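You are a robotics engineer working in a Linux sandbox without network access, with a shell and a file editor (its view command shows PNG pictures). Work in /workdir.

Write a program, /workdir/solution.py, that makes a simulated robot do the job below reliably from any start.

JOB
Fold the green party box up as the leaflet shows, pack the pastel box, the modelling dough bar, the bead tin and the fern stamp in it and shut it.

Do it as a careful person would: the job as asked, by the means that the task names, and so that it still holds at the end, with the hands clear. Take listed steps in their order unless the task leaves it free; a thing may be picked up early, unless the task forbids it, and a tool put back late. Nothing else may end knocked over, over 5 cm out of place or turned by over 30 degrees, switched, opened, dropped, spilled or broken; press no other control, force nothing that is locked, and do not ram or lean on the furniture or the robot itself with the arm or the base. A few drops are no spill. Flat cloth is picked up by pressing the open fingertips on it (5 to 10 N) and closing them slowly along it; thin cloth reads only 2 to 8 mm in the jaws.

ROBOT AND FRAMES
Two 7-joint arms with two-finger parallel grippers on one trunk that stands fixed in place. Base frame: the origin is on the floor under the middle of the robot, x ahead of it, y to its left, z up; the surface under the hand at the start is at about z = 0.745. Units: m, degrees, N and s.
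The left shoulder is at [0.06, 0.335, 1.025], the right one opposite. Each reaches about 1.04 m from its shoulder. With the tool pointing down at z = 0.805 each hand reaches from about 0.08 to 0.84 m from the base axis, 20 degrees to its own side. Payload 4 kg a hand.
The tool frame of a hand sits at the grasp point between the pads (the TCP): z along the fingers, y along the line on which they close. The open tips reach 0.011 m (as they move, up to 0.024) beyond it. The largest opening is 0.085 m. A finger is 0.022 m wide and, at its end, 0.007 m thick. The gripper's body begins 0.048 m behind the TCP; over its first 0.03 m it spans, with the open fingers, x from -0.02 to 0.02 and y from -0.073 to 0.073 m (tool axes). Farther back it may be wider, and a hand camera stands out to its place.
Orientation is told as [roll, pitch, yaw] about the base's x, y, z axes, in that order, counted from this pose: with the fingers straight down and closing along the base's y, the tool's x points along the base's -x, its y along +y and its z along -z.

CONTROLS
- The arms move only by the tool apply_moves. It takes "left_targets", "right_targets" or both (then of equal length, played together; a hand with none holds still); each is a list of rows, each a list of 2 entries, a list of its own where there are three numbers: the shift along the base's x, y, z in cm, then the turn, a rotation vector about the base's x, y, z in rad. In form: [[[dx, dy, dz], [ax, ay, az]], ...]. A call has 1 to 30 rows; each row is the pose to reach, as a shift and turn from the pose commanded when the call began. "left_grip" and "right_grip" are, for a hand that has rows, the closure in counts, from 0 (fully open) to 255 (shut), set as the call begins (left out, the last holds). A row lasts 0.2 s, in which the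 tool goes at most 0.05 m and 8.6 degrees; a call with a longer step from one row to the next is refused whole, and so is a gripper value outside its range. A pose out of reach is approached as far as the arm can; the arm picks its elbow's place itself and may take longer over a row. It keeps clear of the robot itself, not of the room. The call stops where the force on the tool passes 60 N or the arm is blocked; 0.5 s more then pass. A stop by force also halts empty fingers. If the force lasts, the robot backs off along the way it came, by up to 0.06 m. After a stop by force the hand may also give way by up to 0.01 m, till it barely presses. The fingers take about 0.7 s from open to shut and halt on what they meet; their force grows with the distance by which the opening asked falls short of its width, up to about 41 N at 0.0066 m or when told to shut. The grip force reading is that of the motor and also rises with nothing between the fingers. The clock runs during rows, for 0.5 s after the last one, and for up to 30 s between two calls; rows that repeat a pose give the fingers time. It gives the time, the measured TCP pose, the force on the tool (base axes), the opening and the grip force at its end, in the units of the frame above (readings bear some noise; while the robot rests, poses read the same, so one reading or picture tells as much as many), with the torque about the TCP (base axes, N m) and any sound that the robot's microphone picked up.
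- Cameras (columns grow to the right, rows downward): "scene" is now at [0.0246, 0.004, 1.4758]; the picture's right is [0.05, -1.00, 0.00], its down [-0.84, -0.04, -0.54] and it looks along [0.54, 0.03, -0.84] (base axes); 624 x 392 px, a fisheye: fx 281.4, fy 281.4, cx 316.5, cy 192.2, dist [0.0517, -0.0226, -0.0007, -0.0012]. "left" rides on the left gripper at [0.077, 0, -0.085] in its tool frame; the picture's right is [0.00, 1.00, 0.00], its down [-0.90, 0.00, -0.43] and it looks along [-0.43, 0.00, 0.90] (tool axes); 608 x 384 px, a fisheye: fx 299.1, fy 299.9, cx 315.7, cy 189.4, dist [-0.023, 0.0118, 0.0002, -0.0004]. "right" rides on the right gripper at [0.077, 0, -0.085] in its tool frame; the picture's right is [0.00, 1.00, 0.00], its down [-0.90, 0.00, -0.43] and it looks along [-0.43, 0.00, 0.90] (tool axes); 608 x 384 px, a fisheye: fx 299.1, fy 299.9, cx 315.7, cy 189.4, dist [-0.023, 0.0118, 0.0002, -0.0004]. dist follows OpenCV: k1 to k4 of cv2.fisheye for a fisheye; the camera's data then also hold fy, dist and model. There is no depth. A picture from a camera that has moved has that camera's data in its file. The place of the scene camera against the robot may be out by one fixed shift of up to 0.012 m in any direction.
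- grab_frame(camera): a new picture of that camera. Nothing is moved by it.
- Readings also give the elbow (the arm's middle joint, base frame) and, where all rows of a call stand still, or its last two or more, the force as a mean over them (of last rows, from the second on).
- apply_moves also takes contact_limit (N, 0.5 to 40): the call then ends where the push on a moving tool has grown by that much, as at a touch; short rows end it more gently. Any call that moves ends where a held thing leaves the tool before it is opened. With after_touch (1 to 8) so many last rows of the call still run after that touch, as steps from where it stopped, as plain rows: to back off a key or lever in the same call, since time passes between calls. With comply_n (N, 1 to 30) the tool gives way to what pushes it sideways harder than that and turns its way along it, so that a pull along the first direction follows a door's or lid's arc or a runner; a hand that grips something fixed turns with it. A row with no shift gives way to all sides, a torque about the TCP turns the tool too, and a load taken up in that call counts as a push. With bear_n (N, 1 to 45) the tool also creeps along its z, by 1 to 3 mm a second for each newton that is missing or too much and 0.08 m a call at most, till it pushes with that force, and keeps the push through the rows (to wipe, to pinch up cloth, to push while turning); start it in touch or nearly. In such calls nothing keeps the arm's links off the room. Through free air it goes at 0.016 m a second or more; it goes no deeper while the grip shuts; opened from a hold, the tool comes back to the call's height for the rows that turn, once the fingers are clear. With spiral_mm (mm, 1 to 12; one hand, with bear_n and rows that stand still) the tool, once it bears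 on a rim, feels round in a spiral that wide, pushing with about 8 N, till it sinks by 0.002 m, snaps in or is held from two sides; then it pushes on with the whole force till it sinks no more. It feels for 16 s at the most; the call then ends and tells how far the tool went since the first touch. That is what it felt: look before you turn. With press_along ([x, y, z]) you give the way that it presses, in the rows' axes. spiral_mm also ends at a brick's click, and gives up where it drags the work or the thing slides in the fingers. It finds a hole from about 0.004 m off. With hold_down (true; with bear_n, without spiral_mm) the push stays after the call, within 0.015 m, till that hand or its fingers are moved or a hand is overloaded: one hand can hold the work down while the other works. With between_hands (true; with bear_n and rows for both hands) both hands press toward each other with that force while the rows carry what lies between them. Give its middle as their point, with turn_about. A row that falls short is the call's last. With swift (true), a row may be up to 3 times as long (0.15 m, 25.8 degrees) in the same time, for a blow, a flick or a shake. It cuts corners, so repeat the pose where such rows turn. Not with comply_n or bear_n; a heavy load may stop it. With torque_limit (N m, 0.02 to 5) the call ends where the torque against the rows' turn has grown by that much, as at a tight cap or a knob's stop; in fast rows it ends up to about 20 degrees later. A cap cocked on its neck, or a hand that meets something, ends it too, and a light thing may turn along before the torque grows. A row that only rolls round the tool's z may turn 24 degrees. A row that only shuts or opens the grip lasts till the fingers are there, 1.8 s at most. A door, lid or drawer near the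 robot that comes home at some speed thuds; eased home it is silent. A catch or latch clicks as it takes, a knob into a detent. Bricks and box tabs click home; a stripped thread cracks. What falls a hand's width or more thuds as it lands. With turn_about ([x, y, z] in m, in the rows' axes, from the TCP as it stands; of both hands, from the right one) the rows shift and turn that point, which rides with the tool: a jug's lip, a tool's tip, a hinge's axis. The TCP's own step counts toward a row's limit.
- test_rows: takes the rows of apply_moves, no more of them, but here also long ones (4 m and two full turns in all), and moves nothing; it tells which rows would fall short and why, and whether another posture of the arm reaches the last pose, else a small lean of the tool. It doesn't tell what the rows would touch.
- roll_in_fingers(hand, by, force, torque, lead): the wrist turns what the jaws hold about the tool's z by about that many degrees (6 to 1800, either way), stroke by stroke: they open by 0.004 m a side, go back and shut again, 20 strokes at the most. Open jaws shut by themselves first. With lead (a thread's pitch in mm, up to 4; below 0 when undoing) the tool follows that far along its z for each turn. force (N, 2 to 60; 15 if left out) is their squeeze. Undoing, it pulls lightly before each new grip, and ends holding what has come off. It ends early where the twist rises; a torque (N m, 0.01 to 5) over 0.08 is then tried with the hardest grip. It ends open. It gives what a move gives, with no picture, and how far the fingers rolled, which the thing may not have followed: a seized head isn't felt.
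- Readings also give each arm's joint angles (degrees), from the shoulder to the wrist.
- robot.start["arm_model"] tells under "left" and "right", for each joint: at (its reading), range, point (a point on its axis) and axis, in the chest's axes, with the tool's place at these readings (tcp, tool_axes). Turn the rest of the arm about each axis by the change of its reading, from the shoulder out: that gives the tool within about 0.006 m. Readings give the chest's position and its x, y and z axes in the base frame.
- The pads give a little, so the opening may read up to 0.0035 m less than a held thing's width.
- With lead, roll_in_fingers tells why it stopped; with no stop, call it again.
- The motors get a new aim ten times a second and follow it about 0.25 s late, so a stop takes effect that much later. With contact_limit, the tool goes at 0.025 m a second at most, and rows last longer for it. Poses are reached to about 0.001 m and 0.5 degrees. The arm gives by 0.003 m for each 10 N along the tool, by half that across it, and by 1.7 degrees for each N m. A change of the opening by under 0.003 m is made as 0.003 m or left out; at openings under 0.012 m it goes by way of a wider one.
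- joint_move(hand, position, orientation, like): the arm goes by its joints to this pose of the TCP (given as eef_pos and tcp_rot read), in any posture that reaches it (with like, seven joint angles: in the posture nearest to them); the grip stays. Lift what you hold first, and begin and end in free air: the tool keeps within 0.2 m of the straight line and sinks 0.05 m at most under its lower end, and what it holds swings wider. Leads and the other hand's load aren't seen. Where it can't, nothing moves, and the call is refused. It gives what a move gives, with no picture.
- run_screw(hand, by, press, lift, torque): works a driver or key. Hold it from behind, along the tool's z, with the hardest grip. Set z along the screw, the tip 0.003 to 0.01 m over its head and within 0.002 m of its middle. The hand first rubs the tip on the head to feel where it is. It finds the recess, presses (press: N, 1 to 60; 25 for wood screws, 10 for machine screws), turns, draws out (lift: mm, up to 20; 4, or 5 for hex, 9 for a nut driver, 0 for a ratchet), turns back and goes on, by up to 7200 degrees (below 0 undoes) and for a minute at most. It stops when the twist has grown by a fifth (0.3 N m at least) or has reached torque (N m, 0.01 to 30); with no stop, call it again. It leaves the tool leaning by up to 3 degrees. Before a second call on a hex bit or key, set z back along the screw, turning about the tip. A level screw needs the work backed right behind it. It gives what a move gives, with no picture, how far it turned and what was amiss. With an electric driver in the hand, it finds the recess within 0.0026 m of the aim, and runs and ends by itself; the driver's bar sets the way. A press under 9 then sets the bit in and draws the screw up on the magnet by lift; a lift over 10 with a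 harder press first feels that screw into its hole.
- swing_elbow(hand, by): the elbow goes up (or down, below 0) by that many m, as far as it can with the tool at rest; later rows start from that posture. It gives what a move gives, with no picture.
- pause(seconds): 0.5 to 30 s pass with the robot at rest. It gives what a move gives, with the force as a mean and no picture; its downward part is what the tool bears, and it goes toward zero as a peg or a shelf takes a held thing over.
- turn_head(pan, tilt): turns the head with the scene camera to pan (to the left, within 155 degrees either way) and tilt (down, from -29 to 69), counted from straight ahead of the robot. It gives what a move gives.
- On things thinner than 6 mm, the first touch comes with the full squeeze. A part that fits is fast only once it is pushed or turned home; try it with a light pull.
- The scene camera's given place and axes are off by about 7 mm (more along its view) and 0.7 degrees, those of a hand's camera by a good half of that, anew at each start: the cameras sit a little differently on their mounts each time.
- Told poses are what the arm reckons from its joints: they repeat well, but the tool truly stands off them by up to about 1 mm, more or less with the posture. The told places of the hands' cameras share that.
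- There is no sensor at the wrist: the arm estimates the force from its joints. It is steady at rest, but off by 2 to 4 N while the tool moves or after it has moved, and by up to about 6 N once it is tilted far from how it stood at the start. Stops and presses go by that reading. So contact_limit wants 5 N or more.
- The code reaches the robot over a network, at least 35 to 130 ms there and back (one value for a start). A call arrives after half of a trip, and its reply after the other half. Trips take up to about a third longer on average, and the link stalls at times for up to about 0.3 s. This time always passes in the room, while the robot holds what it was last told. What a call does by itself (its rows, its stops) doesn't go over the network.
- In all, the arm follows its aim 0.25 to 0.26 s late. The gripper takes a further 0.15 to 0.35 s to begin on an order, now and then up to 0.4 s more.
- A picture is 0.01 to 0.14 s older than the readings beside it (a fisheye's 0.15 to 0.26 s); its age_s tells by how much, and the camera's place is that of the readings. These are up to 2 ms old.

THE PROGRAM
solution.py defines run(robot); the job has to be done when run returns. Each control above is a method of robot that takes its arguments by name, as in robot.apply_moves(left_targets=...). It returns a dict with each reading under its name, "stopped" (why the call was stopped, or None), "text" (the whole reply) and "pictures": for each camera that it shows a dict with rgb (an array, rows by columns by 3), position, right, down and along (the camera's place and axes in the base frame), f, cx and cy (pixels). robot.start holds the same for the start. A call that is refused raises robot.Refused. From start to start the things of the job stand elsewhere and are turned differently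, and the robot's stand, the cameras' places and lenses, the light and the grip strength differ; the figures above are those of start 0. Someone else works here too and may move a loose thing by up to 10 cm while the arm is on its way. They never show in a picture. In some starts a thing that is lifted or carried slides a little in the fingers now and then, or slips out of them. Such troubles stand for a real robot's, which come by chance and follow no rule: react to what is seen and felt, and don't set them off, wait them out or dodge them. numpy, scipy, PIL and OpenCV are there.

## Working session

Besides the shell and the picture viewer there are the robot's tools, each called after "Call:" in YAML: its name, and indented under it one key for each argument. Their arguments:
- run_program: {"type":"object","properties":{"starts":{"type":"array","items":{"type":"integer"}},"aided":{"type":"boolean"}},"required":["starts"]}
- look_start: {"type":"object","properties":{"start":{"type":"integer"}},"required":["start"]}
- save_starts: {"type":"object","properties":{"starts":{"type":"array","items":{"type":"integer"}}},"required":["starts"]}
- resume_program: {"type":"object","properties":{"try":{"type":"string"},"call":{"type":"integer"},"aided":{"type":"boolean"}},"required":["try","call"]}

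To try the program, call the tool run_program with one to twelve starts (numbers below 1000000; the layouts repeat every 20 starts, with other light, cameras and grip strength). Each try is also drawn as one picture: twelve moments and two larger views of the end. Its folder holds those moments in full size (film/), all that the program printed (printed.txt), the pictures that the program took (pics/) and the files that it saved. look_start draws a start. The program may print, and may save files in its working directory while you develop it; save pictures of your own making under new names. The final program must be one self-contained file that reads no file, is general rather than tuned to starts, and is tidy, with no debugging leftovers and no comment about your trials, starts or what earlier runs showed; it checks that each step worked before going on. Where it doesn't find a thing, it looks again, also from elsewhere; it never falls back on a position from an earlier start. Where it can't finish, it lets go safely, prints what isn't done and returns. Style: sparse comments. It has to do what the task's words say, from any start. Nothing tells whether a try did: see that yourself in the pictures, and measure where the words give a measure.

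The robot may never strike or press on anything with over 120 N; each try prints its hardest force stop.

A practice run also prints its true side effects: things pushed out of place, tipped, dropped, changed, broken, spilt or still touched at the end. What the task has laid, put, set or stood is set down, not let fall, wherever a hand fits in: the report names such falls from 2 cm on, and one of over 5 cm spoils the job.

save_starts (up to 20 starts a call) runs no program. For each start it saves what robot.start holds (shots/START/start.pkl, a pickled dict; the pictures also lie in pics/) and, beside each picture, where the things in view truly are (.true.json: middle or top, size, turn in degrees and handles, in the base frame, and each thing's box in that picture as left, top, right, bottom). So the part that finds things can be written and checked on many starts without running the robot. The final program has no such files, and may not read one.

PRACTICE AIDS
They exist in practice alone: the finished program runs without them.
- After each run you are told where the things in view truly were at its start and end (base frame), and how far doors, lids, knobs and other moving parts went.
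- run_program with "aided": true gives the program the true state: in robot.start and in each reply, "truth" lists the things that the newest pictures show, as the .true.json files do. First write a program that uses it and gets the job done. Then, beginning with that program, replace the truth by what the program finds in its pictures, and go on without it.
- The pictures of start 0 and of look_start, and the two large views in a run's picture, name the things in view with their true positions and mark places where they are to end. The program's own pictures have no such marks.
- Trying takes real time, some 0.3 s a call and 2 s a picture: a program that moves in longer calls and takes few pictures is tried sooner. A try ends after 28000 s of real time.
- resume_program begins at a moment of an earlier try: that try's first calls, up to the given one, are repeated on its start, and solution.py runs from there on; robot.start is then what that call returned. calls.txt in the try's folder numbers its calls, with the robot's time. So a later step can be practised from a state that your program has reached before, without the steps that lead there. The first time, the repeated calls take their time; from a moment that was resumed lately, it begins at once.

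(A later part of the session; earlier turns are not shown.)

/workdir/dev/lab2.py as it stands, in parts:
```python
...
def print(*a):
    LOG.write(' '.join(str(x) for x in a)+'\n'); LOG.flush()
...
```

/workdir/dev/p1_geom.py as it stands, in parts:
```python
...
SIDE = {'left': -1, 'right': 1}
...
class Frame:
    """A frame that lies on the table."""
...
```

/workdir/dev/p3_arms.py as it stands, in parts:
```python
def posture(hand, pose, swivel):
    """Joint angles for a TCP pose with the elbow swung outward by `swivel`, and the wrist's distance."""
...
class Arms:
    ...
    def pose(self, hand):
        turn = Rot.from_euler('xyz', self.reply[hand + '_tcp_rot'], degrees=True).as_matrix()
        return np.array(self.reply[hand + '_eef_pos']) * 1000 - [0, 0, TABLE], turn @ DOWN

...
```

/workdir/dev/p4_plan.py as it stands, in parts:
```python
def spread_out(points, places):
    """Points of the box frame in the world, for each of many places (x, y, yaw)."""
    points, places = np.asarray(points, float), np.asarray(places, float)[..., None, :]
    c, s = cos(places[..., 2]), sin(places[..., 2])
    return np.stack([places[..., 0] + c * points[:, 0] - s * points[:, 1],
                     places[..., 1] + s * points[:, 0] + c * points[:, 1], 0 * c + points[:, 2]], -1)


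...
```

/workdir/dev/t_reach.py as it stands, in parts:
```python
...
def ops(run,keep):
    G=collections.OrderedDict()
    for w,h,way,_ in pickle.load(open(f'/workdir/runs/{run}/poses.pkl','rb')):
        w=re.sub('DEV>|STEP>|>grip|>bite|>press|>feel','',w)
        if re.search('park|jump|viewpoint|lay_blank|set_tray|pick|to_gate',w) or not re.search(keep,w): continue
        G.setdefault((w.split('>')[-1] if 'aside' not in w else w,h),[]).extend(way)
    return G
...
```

```bash
cd /workdir; python3 - <<'E'
exec(open('/workdir/dev/t_reach.py').read())
G=ops('050_start19','.')
for key in [('fold_ear','left'),('roll_side','left'),('hold_base','left'),('hold_side_panel','left'),('fold_ear','right'),('roll_side','right'),('hold_side_panel','right')]:
    print(key)
    for pl in [(450,200,-87),(430,260,-90),(450,300,-80),(510,200,-87)]:
        F=Frame(*pl); out=[]
        for sw in (0,20,40,60):
            q=np.array([posture(key[1],F.pose(p,R,(0,0,0)),sw)[0] for p,R in G[key][::2]])
            q7=q[:,6]%360; q5=q[:,4]
            out.append('%d: q5 %4.0f..%4.0f q6 %2.0f..%3.0f q7 %3.0f..%3.0f'%(sw,q5.min(),q5.max(),q[:,5].min(),q[:,5].max(),*((q7.min(),q7.max()) if np.ptp(q7)<200 else (q[:,6].min(),q[:,6].max()))))
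        print('  ',pl,' | '.join(out))
E
./V 050_start12 200 400 | grep -E "sw|FAIL" | cut -c1-150 | awk 'NR%3==0' | head -20
```

```text
('fold_ear', 'left')
   (450, 200, -87) 0: q5 -160..  -1 q6 14.. 69 q7 163..322 | 20: q5 -153.. 171 q6  4.. 63 q7 -165..152 | 40: q5    5.. 128 q6 13.. 61 q7  42..181 | 60: q5   25.. 118 q6 32.. 66 q7  57..161
   (430, 260, -90) 0: q5 -142..   1 q6 15.. 76 q7 178..321 | 20: q5 -167.. 174 q6  6.. 71 q7 -161..168 | 40: q5    7.. 132 q6 15.. 70 q7  52..190 | 60: q5   25.. 117 q6 34.. 74 q7  70..169
   (450, 300, -80) 0: q5 -148..   0 q6 15.. 74 q7 173..321 | 20: q5 -178.. 168 q6  4.. 68 q7 -163..163 | 40: q5    6.. 131 q6 16.. 67 q7  49..187 | 60: q5   25.. 118 q6 33.. 71 q7  66..166
   (510, 200, -87) 0: q5 -147..  -1 q6 16.. 74 q7 164..309 | 20: q5  -32.. 146 q6  4.. 68 q7  25..213 | 40: q5    5.. 118 q6 17.. 67 q7  56..181 | 60: q5   25.. 112 q6 34.. 70 q7  68..163
('roll_side', 'left')
   (450, 200, -87) 0: q5  -46..   0 q6 27.. 58 q7 171..236 | 20: q5  -23..  36 q6 30.. 50 q7 136..216 | 40: q5    8..  57 q6 34.. 58 q7 117..192 | 60: q5   31..  69 q6 44.. 71 q7 106..170
   (430, 260, -90) 0: q5  -38..   0 q6 27.. 65 q7 183..238 | 20: q5  -16..  38 q6 31.. 59 q7 146..220 | 40: q5    9..  58 q6 42.. 60 q7 126..199 | 60: q5   29..  69 q6 51.. 72 q7 116..181
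   (450, 300, -80) 0: q5  -40..   0 q6 28.. 62 q7 179..237 | 20: q5  -18..  37 q6 31.. 56 q7 143..218 | 40: q5    8..  58 q6 40.. 59 q7 123..197 | 60: q5   29..  69 q6 49.. 72 q7 113..177
   (510, 200, -87) 0: q5  -43..   0 q6 34.. 62 q7 172..229 | 20: q5  -21..  31 q6 36.. 55 q7 144..211 | 40: q5    7..  53 q6 40.. 61 q7 125..190 | 60: q5   29..  67 q6 48.. 74 q7 115..171
('hold_base', 'left')
   (450, 200, -87) 0: q5  -63.. -18 q6  9.. 26 q7 185..232 | 20: q5   26..  72 q6 13.. 27 q7  99..141 | 40: q5   53..  85 q6 32.. 40 q7  88..114 | 60: q5   67..  89 q6 52.. 57 q7  87..101
   (430, 260, -90) 0: q5  -70.. -23 q6 11.. 28 q7 204..252 | 20: q5   19..  68 q6 10.. 27 q7 116..160 | 40: q5   49..  84 q6 30.. 39 q7 102..130 | 60: q5   63..  88 q6 49.. 55 q7  99..115
   (450, 300, -80) 0: q5  -68.. -22 q6 11.. 27 q7 197..245 | 20: q5   22..  69 q6 11.. 27 q7 111..154 | 40: q5   50..  84 q6 30.. 39 q7  97..125 | 60: q5   64..  88 q6 50.. 56 q7  95..110
   (510, 200, -87) 0: q5  -35.. -16 q6 15.. 31 q7 184..203 | 20: q5   22..  45 q6 17.. 32 q7 128..148 | 40: q5   50..  73 q6 33.. 43 q7 105..123 | 60: q5   65..  83 q6 52.. 59 q7  99..110
('hold_side_panel', 'left')
   (450, 200, -87) 0: q5  -24.. -13 q6 24.. 49 q7 322..337 | 20: q5   11..  25 q6 25.. 48 q7 289..297 | 40: q5   33..  56 q6 37.. 55 q7 261..276 | 60: q5   48..  70 q6 55.. 67 q7 249..260
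   (430, 260, -90) 0: q5  -19.. -12 q6 28.. 52 q7 332..344 | 20: q5   11..  23 q6 29.. 52 q7 303..309 | 40: q5   32..  52 q6 40.. 58 q7 277..288 | 60: q5   47..  67 q6 57.. 70 q7 264..273
   (450, 300, -80) 0: q5  -21.. -12 q6 27.. 51 q7 329..341 | 20: q5   11..  23 q6 28.. 51 q7 299..305 | 40: q5   32..  53 q6 40.. 57 q7 272..284 | 60: q5   47..  68 q6 56.. 69 q7 259..269
   (510, 200, -87) 0: q5  -19.. -12 q6 31.. 53 q7 319..329 | 20: q5   11..  20 q6 32.. 53 q7 293..297 | 40: q5   32..  49 q6 42.. 59 q7 268..278 | 60: q5   48..  66 q6 57.. 70 q7 255..263
('fold_ear', 'right')
   (450, 200, -87) 0: q5  -86..  51 q6  7.. 48 q7  71..221 | 20: q5  -53..  78 q6  5.. 47 q7  54..199 | 40: q5    9..  91 q6 12.. 57 q7  51..146 | 60: q5   39.. 101 q6 28.. 71 q7  53..123
   (430, 260, -90) 0: q5  -93..  43 q6  7.. 49 q7  72..217 | 20: q5  -69..  77 q6  1.. 52 q7  52..205 | 40: q5   15..  94 q6 12.. 60 q7  46..132 | 60: q5   49..  99 q6 28.. 73 q7  49..106
   (450, 300, -80) 0: q5  -61..  28 q6 18.. 56 q7  98..195 | 20: q5  -27..  60 q6 15.. 58 q7  78..171 | 40: q5    7..  80 q6 21.. 65 q7  71..147 | 60: q5   33..  95 q6 33.. 76 q7  70..133
   (510, 200, -87) 0: q5  -68..  36 q6 13.. 54 q7  92..205 | 20: q5  -34..  69 q6 11.. 52 q7  68..182 | 40: q5    7..  86 q6 18.. 61 q7  63..150 | 60: q5   33..  98 q6 31.. 73 q7  64..133
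('roll_side', 'right')
   (450, 200, -87) 0: q5  -64..   0 q6 34.. 64 q7 135..208 | 20: q5  -31..  24 q6 21.. 66 q7 119..182 | 40: q5   20..  50 q6 20.. 73 q7 106..138 | 60: q5   53..  67 q6 33.. 83 q7  96..110
   (430, 260, -90) 0: q5  -67..   0 q6 28.. 69 q7 126..203 | 20: q5  -29..  25 q6 16.. 71 q7 113..172 | 40: q5   36..  50 q6 18.. 76 q7  97..114 | 60: q5   56..  72 q6 33.. 85 q7  84.. 97
   (450, 300, -80) 0: q5  -50..   0 q6 41.. 79 q7 137..193 | 20: q5  -21..  21 q6 32.. 81 q7 128..172 | 40: q5   15..  43 q6 32.. 85 q7 119..145 | 60: q5   45..  62 q6 40.. 90 q7 110..123
   (510, 200, -87) 0: q5  -54..   0 q6 39.. 70 q7 139..200 | 20: q5  -24..  22 q6 29.. 72 q7 126..179 | 40: q5   14..  45 q6 28.. 78 q7 116..148 | 60: q5   46..  64 q6 37.. 86 q7 107..123
('hold_side_panel', 'right')
   (450, 200, -87) 0: q5  -17.. -11 q6 29.. 50 q7 274..282 | 20: q5   14..  23 q6 30.. 50 q7 247..253 | 40: q5   37..  53 q6 41.. 58 q7 224..235 | 60: q5   55..  71 q6 56.. 69 q7 214..223
   (430, 260, -90) 0: q5  -15.. -10 q6 29.. 50 q7 262..269 | 20: q5   16..  25 q6 31.. 51 q7 235..242 | 40: q5   39..  54 q6 42.. 58 q7 214..225 | 60: q5   56..  72 q6 57.. 70 q7 204..213
   (450, 300, -80) 0: q5  -13.. -10 q6 42.. 60 q7 272..277 | 20: q5   13..  17 q6 42.. 61 q7 256..257 | 40: q5   34..  43 q6 49.. 66 q7 238..244 | 60: q5   53..  63 q6 61.. 75 q7 228..234
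   (510, 200, -87) 0: q5  -15.. -11 q6 37.. 56 q7 277..283 | 20: q5   13..  19 q6 37.. 56 q7 256..259 | 40: q5   35..  46 q6 46.. 62 q7 237..244 | 60: q5   53..  66 q6 59.. 72 q7 225..232
202 . L (-53 -33 17) F(-2 3 1) w0 TILT2 F=86 lfe=162 lw=118 sw-4 n323 q[0, 30, 10, 130, 146, -24, 38]
206 . L (-205 -40 151) F(-1 1 1) w0 sw-39 n437 q[18, 36, 73, 110, 140, -74, -161]
292 R (40 -3 29) F(2 1 -0) w0 sw74 n575 q[30, 76, -79, 78, 88, 77, 64] !!FAIL
 File "solution.py", line 438, in swing
```

```bash
cd /workdir; python3 - <<'E'
exec(open('/workdir/dev/t_reach.py').read())
G=ops('056_start19','.')
for key in [('fold_wing','right'),('pinch_front','right'),('fold_flap','right'),('tuck_lid','right'),('put_in','right'),('pinch_front','left'),('fold_wing','left'),('press','left') if ('press','left') in G else ('pinch_front','left')]:
    print(key)
    for pl in [(426,172,-90),(380,220,-95),(466,156,-90)]:
        F=Frame(*pl); out=[]
        for sw in (-20,5,30,55):
            q=np.array([posture(key[1],F.pose(p,R,(0,0,0)),sw)[0] for p,R in G[key]])
            q7=q[:,6]%360; q5=q[:,4]
            out.append('%d: %4.0f..%4.0f/%2.0f..%3.0f/%3.0f..%3.0f'%(sw,q5.min(),q5.max(),q[:,5].min(),q[:,5].max(),*((q7.min(),q7.max()) if np.ptp(q7)<200 else (q[:,6].min(),q[:,6].max()))))
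        print('  ',' | '.join(out))
import collections
for run,places in (('050_start19',np.mgrid[400:530:20,150:360:30,-105:-69:10].reshape(3,-1).T),('056_start19',np.mgrid[370:490:20,120:250:30,-105:-69:10].reshape(3,-1).T)):
  G=ops(run,'.'); L=[(w,h,p,R) for (w,h),way in G.items() for p,R in way]
  W=spread_out([p-309.5*R[:,2] for _,_,p,R in L],places.astype(float)); sh=np.array([(60,-335*SIDE[h],280) for _,h,_,_ in L]); D=np.linalg.norm(W-sh,axis=-1)
  for name,sel in (('far',[d.argmax() for d in D if d.max()>705]),('near',[d.argmin() for d in D if d.min()<270])):
    for i,n in collections.Counter(sel).most_common(5): print(run,name,n,L[i][0],L[i][1],'wrist',L[i][2]-309.5*L[i][3][:,2],'tip',L[i][2]+24*L[i][3][:,2])
E
```

```text
('fold_wing', 'right')
   -20:  -97.. -84/67.. 75/139..146 | 5:  -85.. -69/45.. 54/134..144 | 30:  -65.. -44/23.. 37/118..134 | 55:    1..  15/12.. 28/ 60.. 80
   -20: -110.. -95/60.. 69/142..151 | 5: -107.. -87/38.. 46/146..158 | 30: -115.. -71/16.. 23/138..174 | 55:   18.. 141/ 4..  9/-72.. 57
   -20:  -93.. -82/68.. 77/135..142 | 5:  -78.. -64/47.. 58/129..138 | 30:  -54.. -38/28.. 42/113..124 | 55:    1..   7/19.. 36/ 70.. 83
('pinch_front', 'right')
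   -20:  -66.. -55/38.. 44/ 88.. 95 | 5:  -26.. -20/22.. 30/ 59.. 64 | 30:   29..  40/25.. 32/  7.. 16 | 55:   60..  71/43.. 48/344..351
   -20:  -64.. -53/33.. 39/ 72.. 80 | 5:  -15.. -12/18.. 26/ 37.. 40 | 30:   40..  51/26.. 32/343..352 | 55:   67..  77/45.. 50/327..332
   -20:  -63.. -54/41.. 47/ 91.. 97 | 5:  -26.. -21/25.. 34/ 64.. 68 | 30:   25..  33/27.. 34/ 18.. 25 | 55:   56..  66/43.. 49/ -7..  0
('fold_flap', 'right')
   -20:  -64.. -55/53.. 78/ 78.. 92 | 5:  -36.. -29/38.. 68/ 66.. 74 | 30:   -5..   7/33.. 63/ 41.. 52 | 55:   22..  46/42.. 66/ 12.. 36
   -20:  -64.. -55/45.. 69/ 71.. 82 | 5:  -33.. -25/30.. 58/ 52.. 60 | 30:   -1..  21/28.. 53/ 17.. 40 | 55:   29..  59/41.. 57/-10.. 21
   -20:  -62.. -55/56.. 82/ 78.. 93 | 5:  -35.. -30/42.. 73/ 68.. 76 | 30:   -6..   4/37.. 69/ 47.. 55 | 55:   21..  41/44.. 71/ 21.. 42
('tuck_lid', 'right')
   -20:  -47..  12/20.. 69/ 11.. 75 | 5:  -17..  61/31.. 62/-27.. 56 | 30:   13..  81/45.. 61/-38.. 36 | 55:   39..  95/56.. 75/-39.. 21
   -20:  -45..  15/32.. 63/ -1.. 61 | 5:  -13..  52/38.. 56/-28.. 42 | 30:   18..  75/44.. 64/-39.. 21 | 55:   45..  91/56.. 81/-42..  6
   -20:  -47..   8/18.. 72/ 20.. 77 | 5:  -18..  61/31.. 65/-24.. 59 | 30:   11..  82/44.. 65/-34.. 41 | 55:   37..  95/58.. 73/-34.. 27
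('put_in', 'right')
   -20:  -34..  -2/49.. 81/124..146 | 5:   -1..  27/45.. 80/106..124 | 30:   29..  53/49.. 85/ 88..106 | 55:   53..  74/62.. 94/ 79.. 97
   -20:  -31..  -2/51.. 86/113..132 | 5:    1..  25/47.. 85/ 96..112 | 30:   30..  49/52.. 89/ 81.. 98 | 55:   53..  71/63.. 97/ 72.. 90
   -20:  -34..  -2/49.. 82/127..149 | 5:   -2..  27/47.. 81/110..129 | 30:   27..  53/51.. 86/ 94..110 | 55:   52..  74/62.. 95/ 84..102
('pinch_front', 'left')
   -20:  -69.. -51/45.. 55/142..156 | 5:  -47.. -29/24.. 39/116..132 | 30:    9..  25/18.. 34/ 60.. 75 | 55:   41..  63/36.. 45/ 20.. 39
   -20:  -64.. -45/46.. 57/155..170 | 5:  -41.. -25/25.. 43/128..143 | 30:    8..  22/20.. 39/ 77.. 90 | 55:   36..  58/37.. 48/ 36.. 56
   -20:  -66.. -51/47.. 56/137..148 | 5:  -41.. -28/27.. 40/112..123 | 30:   10..  21/22.. 36/ 62.. 73 | 55:   41..  59/38.. 47/ 25.. 40
('fold_wing', 'left')
   -20:  -66.. -55/86.. 96/150..160 | 5:  -51.. -40/67.. 82/138..147 | 30:  -29.. -20/52.. 72/122..127 | 55:    1..   3/47.. 69/ 98..103
   -20:  -57.. -48/88..101/154..165 | 5:  -43.. -33/71.. 88/141..150 | 30:  -23.. -15/59.. 80/125..130 | 55:    3..   5/55.. 78/103..108
   -20:  -68.. -58/86.. 97/144..154 | 5:  -52.. -42/68.. 83/134..143 | 30:  -30.. -22/54.. 74/119..124 | 55:    1..   2/48.. 71/ 97..102
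('press', 'left')
   -20:  -61.. -52/56.. 63/328..338 | 5:  -39.. -32/37.. 47/306..317 | 30:    1..   4/29.. 40/273..274 | 55:   33..  44/39.. 47/234..239
   -20:  -54.. -46/57.. 65/338..347 | 5:  -33.. -27/40.. 51/315..324 | 30:    2..   6/34.. 45/283..284 | 55:   30..  40/44.. 52/248..253
   -20:  -60.. -53/57.. 64/322..331 | 5:  -38.. -31/39.. 48/302..311 | 30:    1..   3/32.. 42/270..272 | 55:   33..  42/41.. 49/235..239
050_start19 far 83 raise_back left wrist [ 53.3 293.9 386.2] tip [ 55.  299.4  52.7]
050_start19 far 67 crease_back right wrist [ 30.  -23.2 494.1] tip [ 30.   11.6 162.4]
050_start19 near 34 fold_ear left wrist [-118.5 -107.5  305.7] tip [-51.5  37.6  13. ]
050_start19 near 7 fold_ear left wrist [-130.4 -105.7  307.8] tip [-55.6  31.2  13. ]
050_start19 near 4 fold_ear left wrist [-158.4  -96.6  311. ] tip [-66.1  21.3  13. ]
050_start19 near 3 fold_ear left wrist [-140.6 -102.8  309.2] tip [-59.3  27.   13. ]
050_start19 near 3 fold_ear left wrist [-175.8  -89.8  311.9] tip [-73.4  16.9  13. ]
056_start19 far 16 put_in right wrist [-38.4 -28.  421. ] tip [ 19.5 -28.   92.6]
056_start19 far 10 fold_flap right wrist [210.7 132.3 533.2] tip [ 20.   88.7 263.1]
056_start19 near 26 aside right wrist [460.5 -40.  384.4] tip [205. -40. 170.]
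056_start19 near 25 pinch_front left wrist [-159.9  -62.3  345.2] tip [-35.  -62.3  36. ]
```

```bash
cd /workdir && ls && wc -l dev/p[0-9]_*.py dev/shim.py && cat B R V && cat dev/p1_geom.py
```

```text
B
L
LL
R
V
dev
pics
runs
shots
solution.py
start0
  122 dev/p1_geom.py
  245 dev/p2_vision.py
  140 dev/p3_arms.py
   64 dev/p4_plan.py
  145 dev/p5_base.py
  224 dev/p6_fold.py
  159 dev/p7_pack.py
  104 dev/p8_close.py
   15 dev/p9_run.py
   87 dev/shim.py
 1305 total
#!/bin/bash
# ./B [extra.py] builds a logging version; ./B final builds the clean one
cd /workdir
if [ "$1" = final ]; then cat dev/p[0-9]_*.py > solution.py; else cat dev/p[0-9]_*.py dev/shim.py $1 > solution.py; fi
python3 -c "import ast;ast.parse(open('solution.py').read())" && wc -l solution.py
#!/bin/bash
# ./R run call extra.py : build for resume_program; extra.py defines STEP(j)
cd /workdir
python3 - "$@" <<'P' > dev/_resume.py
import sys,pickle,glob
d=sorted(glob.glob(f'/workdir/runs/*{sys.argv[1]}'))[-1]; n=int(sys.argv[2]); S=pickle.load(open(d+'/states.pkl','rb'))
k=max(c for c in S if c<=n); print('_N0=%d'%n); print('_STATE=',{a:(round(float(b),3) if not isinstance(b,(dict,list,tuple)) else b) for a,b in S[k].items()})
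print(open(sys.argv[3]).read())
print('''def DEV(robot):
    _R.n=_N0; j=Job(robot); j.state.update(_STATE); _STATES[_N0]=dict(j.state); pickle.dump(_STATES,open('states.pkl','wb')); STEP(j)''')
P
./B dev/_resume.py
#!/bin/bash
# ./V run [from] [to]: condensed log
python3 - "$@" <<'P'
import sys,re,glob
d=sorted(glob.glob(f'/workdir/runs/*{sys.argv[1]}'))[-1]; a=int(sys.argv[2]) if len(sys.argv)>2 else 0; b=int(sys.argv[3]) if len(sys.argv)>3 else 9999
L=[l.rstrip() for l in open(d+'/log.txt')]; n=0; prev=None; pd=None
for i,l in enumerate(L):
    m=re.match(r'(\d+) (\S*)',l)
    if m: n=int(m[1])
    if not a<=n<=b: continue
    plain=m and re.search(r'd\([^)]*\)\s*$',l)
    nxt=re.match(r'(\d+) (\S*)',L[i+1]) if i+1<len(L) else None
    if plain and (re.search('park|jump|viewpoint|aside',m[2]) or (nxt and nxt[2]==m[2] and re.search('press|bite',m[2]))): continue
    if m and m[2]!='LOCATE':
        if m[2]==prev: l=l.replace(m[2],'.',1)
        prev=m[2]; k=re.search(r'd\([^)]*\)',l)
        if k and k[0]==pd: l=l.replace(k[0],'')
        if k: pd=k[0]
    print(re.sub(r'np.float64|\s+(?= )','',re.sub(r'(\.\d)\d{3,}',r'\1',l))[:200])
P
"""Folds the green party box from its flat blank, packs the four favours in it and shuts it.

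Lengths are in mm, angles in degrees and heights count from the table top. The box frame has its
origin in the middle of the base panel, u toward the right wall and v toward the lid.
"""
from collections import namedtuple

import cv2
import numpy as np
from scipy.spatial.transform import Rotation as Rot

TABLE = 745.0
DOWN = np.diag([-1.0, 1.0, -1.0])
FRONT, BACK = -90, 90
SIDE = {'left': -1, 'right': 1}
OTHER = {'left': 'right', 'right': 'left'}
HALF = 1.5  # half the card's thickness

# colours: ranges of hue, each with its least saturation; label: the size of the coloured part if it is only a print;
# grip: which side of the size the jaws span; spot: its place in the box; lean: the hand's lean away from the lid.
Item = namedtuple('Item', 'name size colours label grip spot lean')
ITEMS = (Item('pastel box', (72, 48, 17), ((38, 72, 0.25), (44, 72, 0.25)), None, 1, (-42, 22), 15),
         Item('modelling dough bar', (66, 32, 18), ((-30, 9, 0.18), (-25, 15, 0.3)), None, 0, (35, -30), 0),
         Item('bead tin', (56, 40, 17), ((198, 245, 0.24), (198, 245, 0.38)), None, 0, (35, 22), 15),
         Item('fern stamp', (44, 30, 18), ((70, 150, 0.12), (70, 150, 0.22)), (31, 12), 0, (-44, -36), 0))


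class Trouble(Exception):
    """A step did not work out."""


def sin(deg):
    return np.sin(np.radians(deg))


def cos(deg):
    return np.cos(np.radians(deg))


def wrap(deg, period=360):
    return (deg + period / 2) % period - period / 2


def rot(vector):
    return Rot.from_rotvec(np.radians(vector)).as_matrix()


def rotvec(matrix):
    return np.degrees(Rot.from_matrix(matrix).as_rotvec())


def tool(camera, lean_u=0, lean_v=0):
    """Fingers down, the hand camera at that bearing from +u, the wrist leaning toward +u and +v."""
    return rot([-lean_v, lean_u, 0]) @ rot([0, 0, camera + 180]) @ DOWN


def tip_length(width):
    """How far the fingertips reach past the TCP at this opening."""
    return float(np.interp(width, [0, 20, 42, 64, 85], [24, 23.8, 22, 17.8, 11]))


class Frame:
    """A frame that lies on the table."""

    def __init__(self, x, y, yaw):
        self.x, self.y, self.yaw = x, y, yaw
        self.origin, self.axes = np.array([x, y, 0.0]), rot([0, 0, yaw])

    def world(self, points):
        return np.asarray(points, float) @ self.axes.T + self.origin

    def local(self, points):
        return (np.asarray(points, float) - self.origin) @ self.axes

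    def pose(self, point, turn, part=(0, 0, 24)):
        """The TCP pose that puts `part` of the hand (tool axes) at `point`."""
        turn = self.axes @ turn
        return self.world(point) - turn @ np.array(part, float), turn


WORLD = Frame(0, 0, 0)


def make_panels():
    """name -> (parent, point on the hinge, hinge axis, outline), as laid out in the flat blank."""
    def both(half):
        return half + [(-u, v) for u, v in half[::-1]]

    notch = [(11 * cos(a), -119.5 + 11 * sin(a)) for a in (72, 36, 0)]
    panels = {
        'base': (None, None, None, both([(98.3, -61.5), (98.3, 61.5)])),
        'front': ('base', (0, -61.5), (-1, 0), both(notch + [(95, -119.5), (95, -61.5)])),
        'back': ('base', (0, 61.5), (1, 0), both([(95, 61.5), (95, 120.5)])),
        'lid': ('back', (0, 120.5), (1, 0), both([(87.3, 120.5), (87.3, 240.5)])),
        'flap': ('lid', (0, 240.5), (1, 0), both([(82, 240.5), (82, 271), (79, 281), (72, 288), (61, 291.7)])),
    }
    ear = [(95, 64), (147, 64), (151.6, 69), (151.6, 101), (127, 115), (95, 117)]
    wing = [(87.3, 122), (101, 127), (113, 137), (125, 153), (136, 173), (136, 215), (87.3, 232)]
    for side, k in SIDE.items():
        for name, parent, outline in (
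                ('back ear', 'back', ear),
                ('front ear', 'front', [(u, -v) for u, v in ear]),
                ('wall', 'base', [(98.3, -61.5), (157.5, -61.5), (157.5, 61.5), (98.3, 61.5)]),
                ('top', side + ' wall', [(157.5, -58), (164.7, -58), (164.7, 58), (157.5, 58)]),
                ('inner', side + ' top', [(164.7, -58), (220, -55), (220, 55), (164.7, 58)]),
                ('wing', 'lid', wing)):
            panels[f'{side} {name}'] = (parent, (k * outline[0][0], 0), (0, -k), [(k * u, v) for u, v in outline])
    return panels


PANELS = make_panels()


def panel_frames(state):
    """name -> (rotation, shift) from the flat blank to the world, for a pose and crease angles."""
    frames = {'base': (rot([0, 0, state['yaw']]), np.array([state['x'], state['y'], HALF]))}
    for name, (parent, point, axis, _) in PANELS.items():
        if parent:
            turn, shift = frames[parent]
            fold, point = rot(np.array([*axis, 0]) * state[name]), np.array([*point, 0.0])
            frames[name] = (turn @ fold, turn @ (point - fold @ point) + shift)
    return frames
```

```bash
cd /workdir && cat dev/p2_vision.py
```

```text
class View:
    """One picture with its camera. The camera's mounting error is part of the state."""

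    def __init__(self, camera, picture):
        self.camera, self.lens = camera, picture
        self.rgb = np.asarray(picture['rgb'], np.float32)
        self.origin = np.array(picture['position']) * 1000 - [0, 0, TABLE]
        self.axes = np.array([picture[key] for key in ('right', 'down', 'along')])
        r, g, b = np.moveaxis(cv2.GaussianBlur(self.rgb, (0, 0), 0.7), -1, 0)
        card = ((g - r) > 0.07 * (g + r) + 3) & ((g - b) > 0.04 * (g + b) + 2)
        other = (np.maximum(r, b) > 60) & (r > 0.97 * g) & (r > 1.12 * b)
        self.evidence = card.astype(np.float32) - other

    def placed(self, state):
        error = np.array([state[self.camera, i] for i in range(6)])
        return self.origin + error[3:] @ self.axes, rot(error[:3]) @ self.axes

    def project(self, points, state):
        origin, axes = self.placed(state)
        x, y, z = np.moveaxis((points - origin) @ axes.T, -1, 0)
        r = np.hypot(x, y) + 1e-9
        angle = np.arctan2(r, z)
        angle = angle * np.polyval([*self.lens['dist'][::-1], 1], np.minimum(angle, 1.4) ** 2)
        return np.stack([self.lens['cx'] + self.lens['f'] * angle * x / r,
                         self.lens['cy'] + self.lens['fy'] * angle * y / r], -1)

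    def sample(self, image, pixels):
        pixels = pixels.astype(np.float32)
        return cv2.remap(image, pixels[..., 0], pixels[..., 1], cv2.INTER_LINEAR)


CELL = 4
MAP_X, MAP_Y = np.meshgrid(np.arange(120, 1000, CELL), np.arange(-700, 800, CELL), indexing='ij')
MAP = np.stack([MAP_X, MAP_Y, 0 * MAP_X], -1).astype(float)


def new_state():
    state = {name: 0.0 for name in ('x', 'y', 'yaw', *PANELS)}
    state.update({(camera, i): 0.0 for camera in ('scene', *SIDE) for i in range(6)})
    return state


def search(view, state, yaws):
    """The box's pose from anywhere on the table, by matching its shape in a view from above."""
    seen = view.sample(view.evidence, view.project(MAP + [0, 0, 2 * HALF], state))
    eye, reach, best = view.placed(state)[0], 110, (-np.inf, None)
    for yaw in yaws:
        shape = np.zeros((2 * reach + 1,) * 2, np.uint8)
        for name, (turn, shift) in panel_frames({**state, 'yaw': yaw}).items():
            corners = np.array([(u, v, 0) for u, v in PANELS[name][3]]) @ turn.T + shift
            cast = eye + (corners - eye) * (eye[2] / (eye[2] - corners[:, 2:]))
            cells = (cast[:, :2] - [state['x'], state['y']]) / CELL + reach
            cv2.fillPoly(shape, [np.round(cells[:, ::-1]).astype(np.int32)], 1)
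        rim = cv2.dilate(shape, np.ones((11, 11), np.uint8)) - shape
        score = cv2.filter2D(seen, -1, shape - rim.astype(np.float32), borderType=cv2.BORDER_CONSTANT)
        i, j = np.unravel_index(score.argmax(), score.shape)
        match = score[i, j] / (shape.sum() + rim.sum())
        if match > best[0]:
            best = match, {'x': float(MAP_X[i, j]), 'y': float(MAP_Y[i, j]), 'yaw': float(yaw)}
    return best


def rim_points(outline, spacing=4):
    """Points all round an outline, and the same a little way outside it."""
    corners = np.array([(u, v, 0) for u, v in outline])
    sense = np.sign(cv2.contourArea(np.float32(outline), True))
    points, outward = [], []
    for a, b in zip(corners, np.roll(corners, -1, 0)):
        length = np.linalg.norm(b - a)
        n = int(np.ceil(length / spacing))
        points += [a + (b - a) * (i + 0.5) / n for i in range(n)]
        outward += [np.cross(b - a, [0, 0, sense]) / length] * n
    return np.array(points), np.array(outward)


RIMS = {name: rim_points(panel[3]) for name, panel in PANELS.items()}
OWNER = np.concatenate([[i] * len(rim[0]) for i, rim in enumerate(RIMS.values())])
RIM, OUTWARD = (np.vstack(part) for part in zip(*RIMS.values()))


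def placed_points(state, owner, points):
    turns, shifts = (np.array(part) for part in zip(*panel_frames(state).values()))
    return np.einsum('nij,nj->ni', turns[owner], points) + shifts[owner]


def silhouette(view, state):
    """The rims of the faces that are turned to the camera, and their mask at twice the picture's size."""
    eye = view.placed(state)[0]
    facing = np.array([np.sign((eye - shift) @ turn[:, 2]) for turn, shift in panel_frames(state).values()])
    points = RIM + np.outer(facing[OWNER], [0, 0, HALF])
    pixels = view.project(placed_points(state, OWNER, points), state)
    mask = np.zeros(2 * np.array(view.rgb.shape[:2]), np.uint8)
    for i in range(len(PANELS)):
        cv2.fillPoly(mask, [np.round(pixels[OWNER == i] * 16 + 4).astype(np.int32)], 1, shift=3)
    return points, pixels, mask


def match_edges(view, state, reach):
    """Seeks the green card's edge within `reach` pixels of the model's outline.

    Returns (panel, point on it, pixel found, edge normal) and how many points lay in plain view.
    """
    points, pixels, mask = silhouette(view, state)
    along = view.project(placed_points(state, OWNER, points + np.cross(OUTWARD, [0, 0, 1])), state) - pixels
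    out = view.project(placed_points(state, OWNER, points + OUTWARD), state) - pixels
    length = np.linalg.norm(along, axis=1, keepdims=True)
    normal = along[:, ::-1] * [1, -1] / length
    normal *= np.sign(np.sum(normal * out, 1, keepdims=True))
    ray = lambda steps: pixels[:, None] + normal[:, None] * np.array(steps)[:, None]
    covered = view.sample(mask, ray([-3, -1.5, 1.5, 3, 4.5]) * 2 + 0.5) > 0
    use = covered[:, :2].all(1) & ~covered[:, 2:].any(1)
    steps = np.arange(-reach - 3, reach + 3.1, 0.5)
    colour, evidence = view.sample(view.rgb, ray(steps))[use], view.sample(view.evidence, ray(steps))[use]
    green = colour[..., 1] - colour[..., 0]
    inner, outer = green[:, :-12], green[:, 12:]
    good = (evidence[:, :-12] > 0.5) & (evidence[:, 12:] < 0.1) & (colour[:, 12:, 0] > 55) & (inner - outer > 14)
    share = np.lib.stride_tricks.sliding_window_view(green, 13, axis=1) - outer[..., None]
    shift = 0.5 * np.clip(share / np.maximum(inner - outer, 1)[..., None], -0.3, 1.3).sum(-1) - 3.25
    good &= np.abs(shift) < 0.6
    pick = np.where(good, np.abs(steps[6:-6]) + np.abs(shift) * 2, np.inf).argmin(1)
    row = np.arange(len(pick))
    found, offset = good[row, pick], steps[6:-6][pick] + shift[row, pick]
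    plain = (np.abs(view.sample(view.evidence, ray([-3, 3]))[use]) > 0.5).all(1)
    target = pixels[use] + normal[use] * offset[:, None]
    return (OWNER[use][found], points[use][found], target[found], normal[use][found]), int((plain | found).sum())


def fit(views, state, free, reaches=(10, 6, 4, 2.5, 2.5)):
    """Fits the model's outline to the pictures. `free` gives each unknown's expected spread.

    Returns the new state, the share of the visible outline that fits and the spreads that remain.
    """
    keys, spread = list(free), np.array(list(free.values()), float)
    at = lambda delta: {**state, **{key: state[key] + d for key, d in zip(keys, delta)}}
    delta = np.zeros(len(keys))
    for reach in reaches:
        matches, visible = zip(*(match_edges(view, at(delta), reach) for view in views))

        def misfit(delta):
            now = at(delta)
            return np.concatenate([np.sum((view.project(placed_points(now, owner, points), now) - target) * normal, 1)
                                   for view, (owner, points, target, normal) in zip(views, matches)])

        error = misfit(delta)
        slope = np.column_stack([(misfit(delta + 0.05 * e) - error) / 0.05 for e in np.eye(len(keys))])
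        step = np.zeros(len(keys))
        for _ in range(5):
            weight = 0.5 / (1 + ((error + slope @ step) / (0.25 * reach)) ** 2) ** 2
            information = slope.T * weight @ slope + np.diag(spread ** -2)
            step = -np.linalg.solve(information, slope.T @ (weight * error) + delta / spread ** 2)
        delta = delta + step
    share = np.sum(np.abs(misfit(delta)) < 1.3) / max(sum(visible), 30)
    return at(delta), share, dict(zip(keys, np.sqrt(np.diag(np.linalg.inv(information)))))


POSE = {'x': 30, 'y': 30, 'yaw': 10}


def mounting(camera):
    return {(camera, i): (0.7 if i < 3 else 12 if camera == 'scene' else 5) for i in range(6)}


def survey_table(view, state):
    """The x of the table's near edge, and for each map cell the distance to the other things on it."""
    above = view.sample(view.rgb, view.project(MAP, state))
    red, blue = above[..., 0], above[..., 2]
    middle = (MAP_Y[0] > -250) & (MAP_Y[0] < 500)
    rise = np.percentile(np.log((red[4:] + 20) / (red[:-4] + 20))[:, middle], 30, axis=1)
    x = MAP_X[2:-2, 0]
    edge = float(x[np.argmax(rise * (x > 190) * (x < 450))]) + 6

    card = cv2.resize(silhouette(view, state)[2], view.rgb.shape[1::-1])
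    card = view.sample(cv2.dilate(card, np.ones((5, 5), np.uint8)), view.project(MAP, state)) > 0
    top = (MAP_X > edge + 10) & (MAP_Y > -450) & (MAP_Y < 680) & ~card
    warmth = (red - blue) / (red + blue + 1)
    wood = np.median(warmth[top & (MAP_X < 700)])
    coloured = (warmth > wood + 0.25) | (above[..., 1] > 1.05 * red)
    strange = top & (coloured | (warmth < 0.5 * wood))
    solid = cv2.morphologyEx(np.uint8(strange & (coloured | (red < 190))), cv2.MORPH_OPEN, np.ones((4, 4), np.uint8))
    things = np.uint8(strange & (cv2.distanceTransform(1 - solid, cv2.DIST_L2, 5) < 65 / CELL))
    things = cv2.morphologyEx(things, cv2.MORPH_OPEN, np.ones((3, 3), np.uint8))
    for contour in cv2.findContours(things, cv2.RETR_EXTERNAL, cv2.CHAIN_APPROX_SIMPLE)[0]:
        cv2.fillPoly(things, [cv2.convexHull(contour)], 1)
    room = cv2.distanceTransform(1 - things, cv2.DIST_L2, 5) - cv2.distanceTransform(things, cv2.DIST_L2, 5)
    return edge, room * CELL


def room_at(room, points):
    i = np.clip(np.round((points[..., 0] - MAP_X[0, 0]) / CELL).astype(int), 0, room.shape[0] - 1)
    j = np.clip(np.round((points[..., 1] - MAP_Y[0, 0]) / CELL).astype(int), 0, room.shape[1] - 1)
    return room[i, j]


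def scan(views, state, name, angles):
    """The least and the greatest of these angles of a crease that agree with the pictures."""
    scores = np.zeros(len(angles))
    for view in views:
        evidence = cv2.resize(view.evidence, None, fx=2, fy=2)
        scores += [np.sum(evidence * silhouette(view, {**state, name: angle})[2]) / 4 for angle in angles]
    best = np.array(angles)[scores >= scores.max() - 0.06 * np.ptp(scores) - 12]
    return float(best.min()), float(best.max())


def colour_evidence(view, item, low, high, least):
    hue, saturation, value = np.moveaxis(cv2.cvtColor(view.rgb, cv2.COLOR_RGB2HSV), -1, 0)
    evidence = np.float32(((hue - low) % 360 < high - low) & (saturation > least) & (value > 15))
    if item.label:
        paper = (evidence == 0) & (saturation < 0.3) & (value > 1.05 * cv2.blur(value, (41, 41)))
        return (evidence - paper) / 1.6
    return evidence


def match_item(view, state, item, evidence, near, span, top):
    length, width, depth = (*item.label, 0) if item.label else item.size
    face = np.array([(i * length / 2, j * width / 2, 0) for i in (-1, 1) for j in (-1, 1)])
    eye, best = view.placed(state)[0], (0, np.array([*near, 0.0]))
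    for cell, span, yaws in ((2.5, span, range(0, 180, 10)), (1, (18, 18), range(-14, 15, 2))):
        centre, reach = best[1], int(60 / cell)
        x, y = np.meshgrid(*(middle + np.arange(-reach - half // cell, reach + half // cell + 1) * cell
                             for middle, half in zip(centre, span)), indexing='ij')
        seen = view.sample(evidence, view.project(np.stack([x, y, 0 * x + top], -1), state))
        gap = int((1 if item.label else 4) / cell) * 2 + 1
        seen = cv2.morphologyEx(seen, cv2.MORPH_CLOSE, np.ones((gap, gap), np.uint8))
        sunk = depth / (eye[2] - top + depth)
        best = (-np.inf, None)
        for yaw in centre[2] + np.array(yaws):
            corners = (face @ rot([0, 0, yaw]).T)[:, :2]
            corners = np.vstack([corners, corners + sunk * (eye[:2] - centre[:2] - corners)])[:, ::-1]
            shape = np.zeros((2 * reach + 1,) * 2, np.uint8)
            cv2.fillPoly(shape, [cv2.convexHull(np.int32((corners / cell + reach) * 8))], 1, shift=3)
            rim = cv2.dilate(shape, np.ones((int(5 / cell) * 2 + 1,) * 2, np.uint8)) - shape
            score = cv2.filter2D(seen, -1, np.float32(shape / shape.sum() - rim / rim.sum()))
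            score = score[reach:-reach, reach:-reach]
            i, j = np.unravel_index(score.argmax(), score.shape)
            if score[i, j] > best[0]:
                best = float(score[i, j]), np.array([x[i + reach, 0], y[0, j + reach], yaw])
    return best


def find_item(view, state, item, near, span, foot):
    """The score (1 at best) and (x, y, yaw) of an item that lies at height `foot` within `span` of `near`."""
    return max((match_item(view, state, item, colour_evidence(view, item, *colour), near, span, foot + item.size[2])
                for colour in item.colours), key=lambda match: match[0])
```

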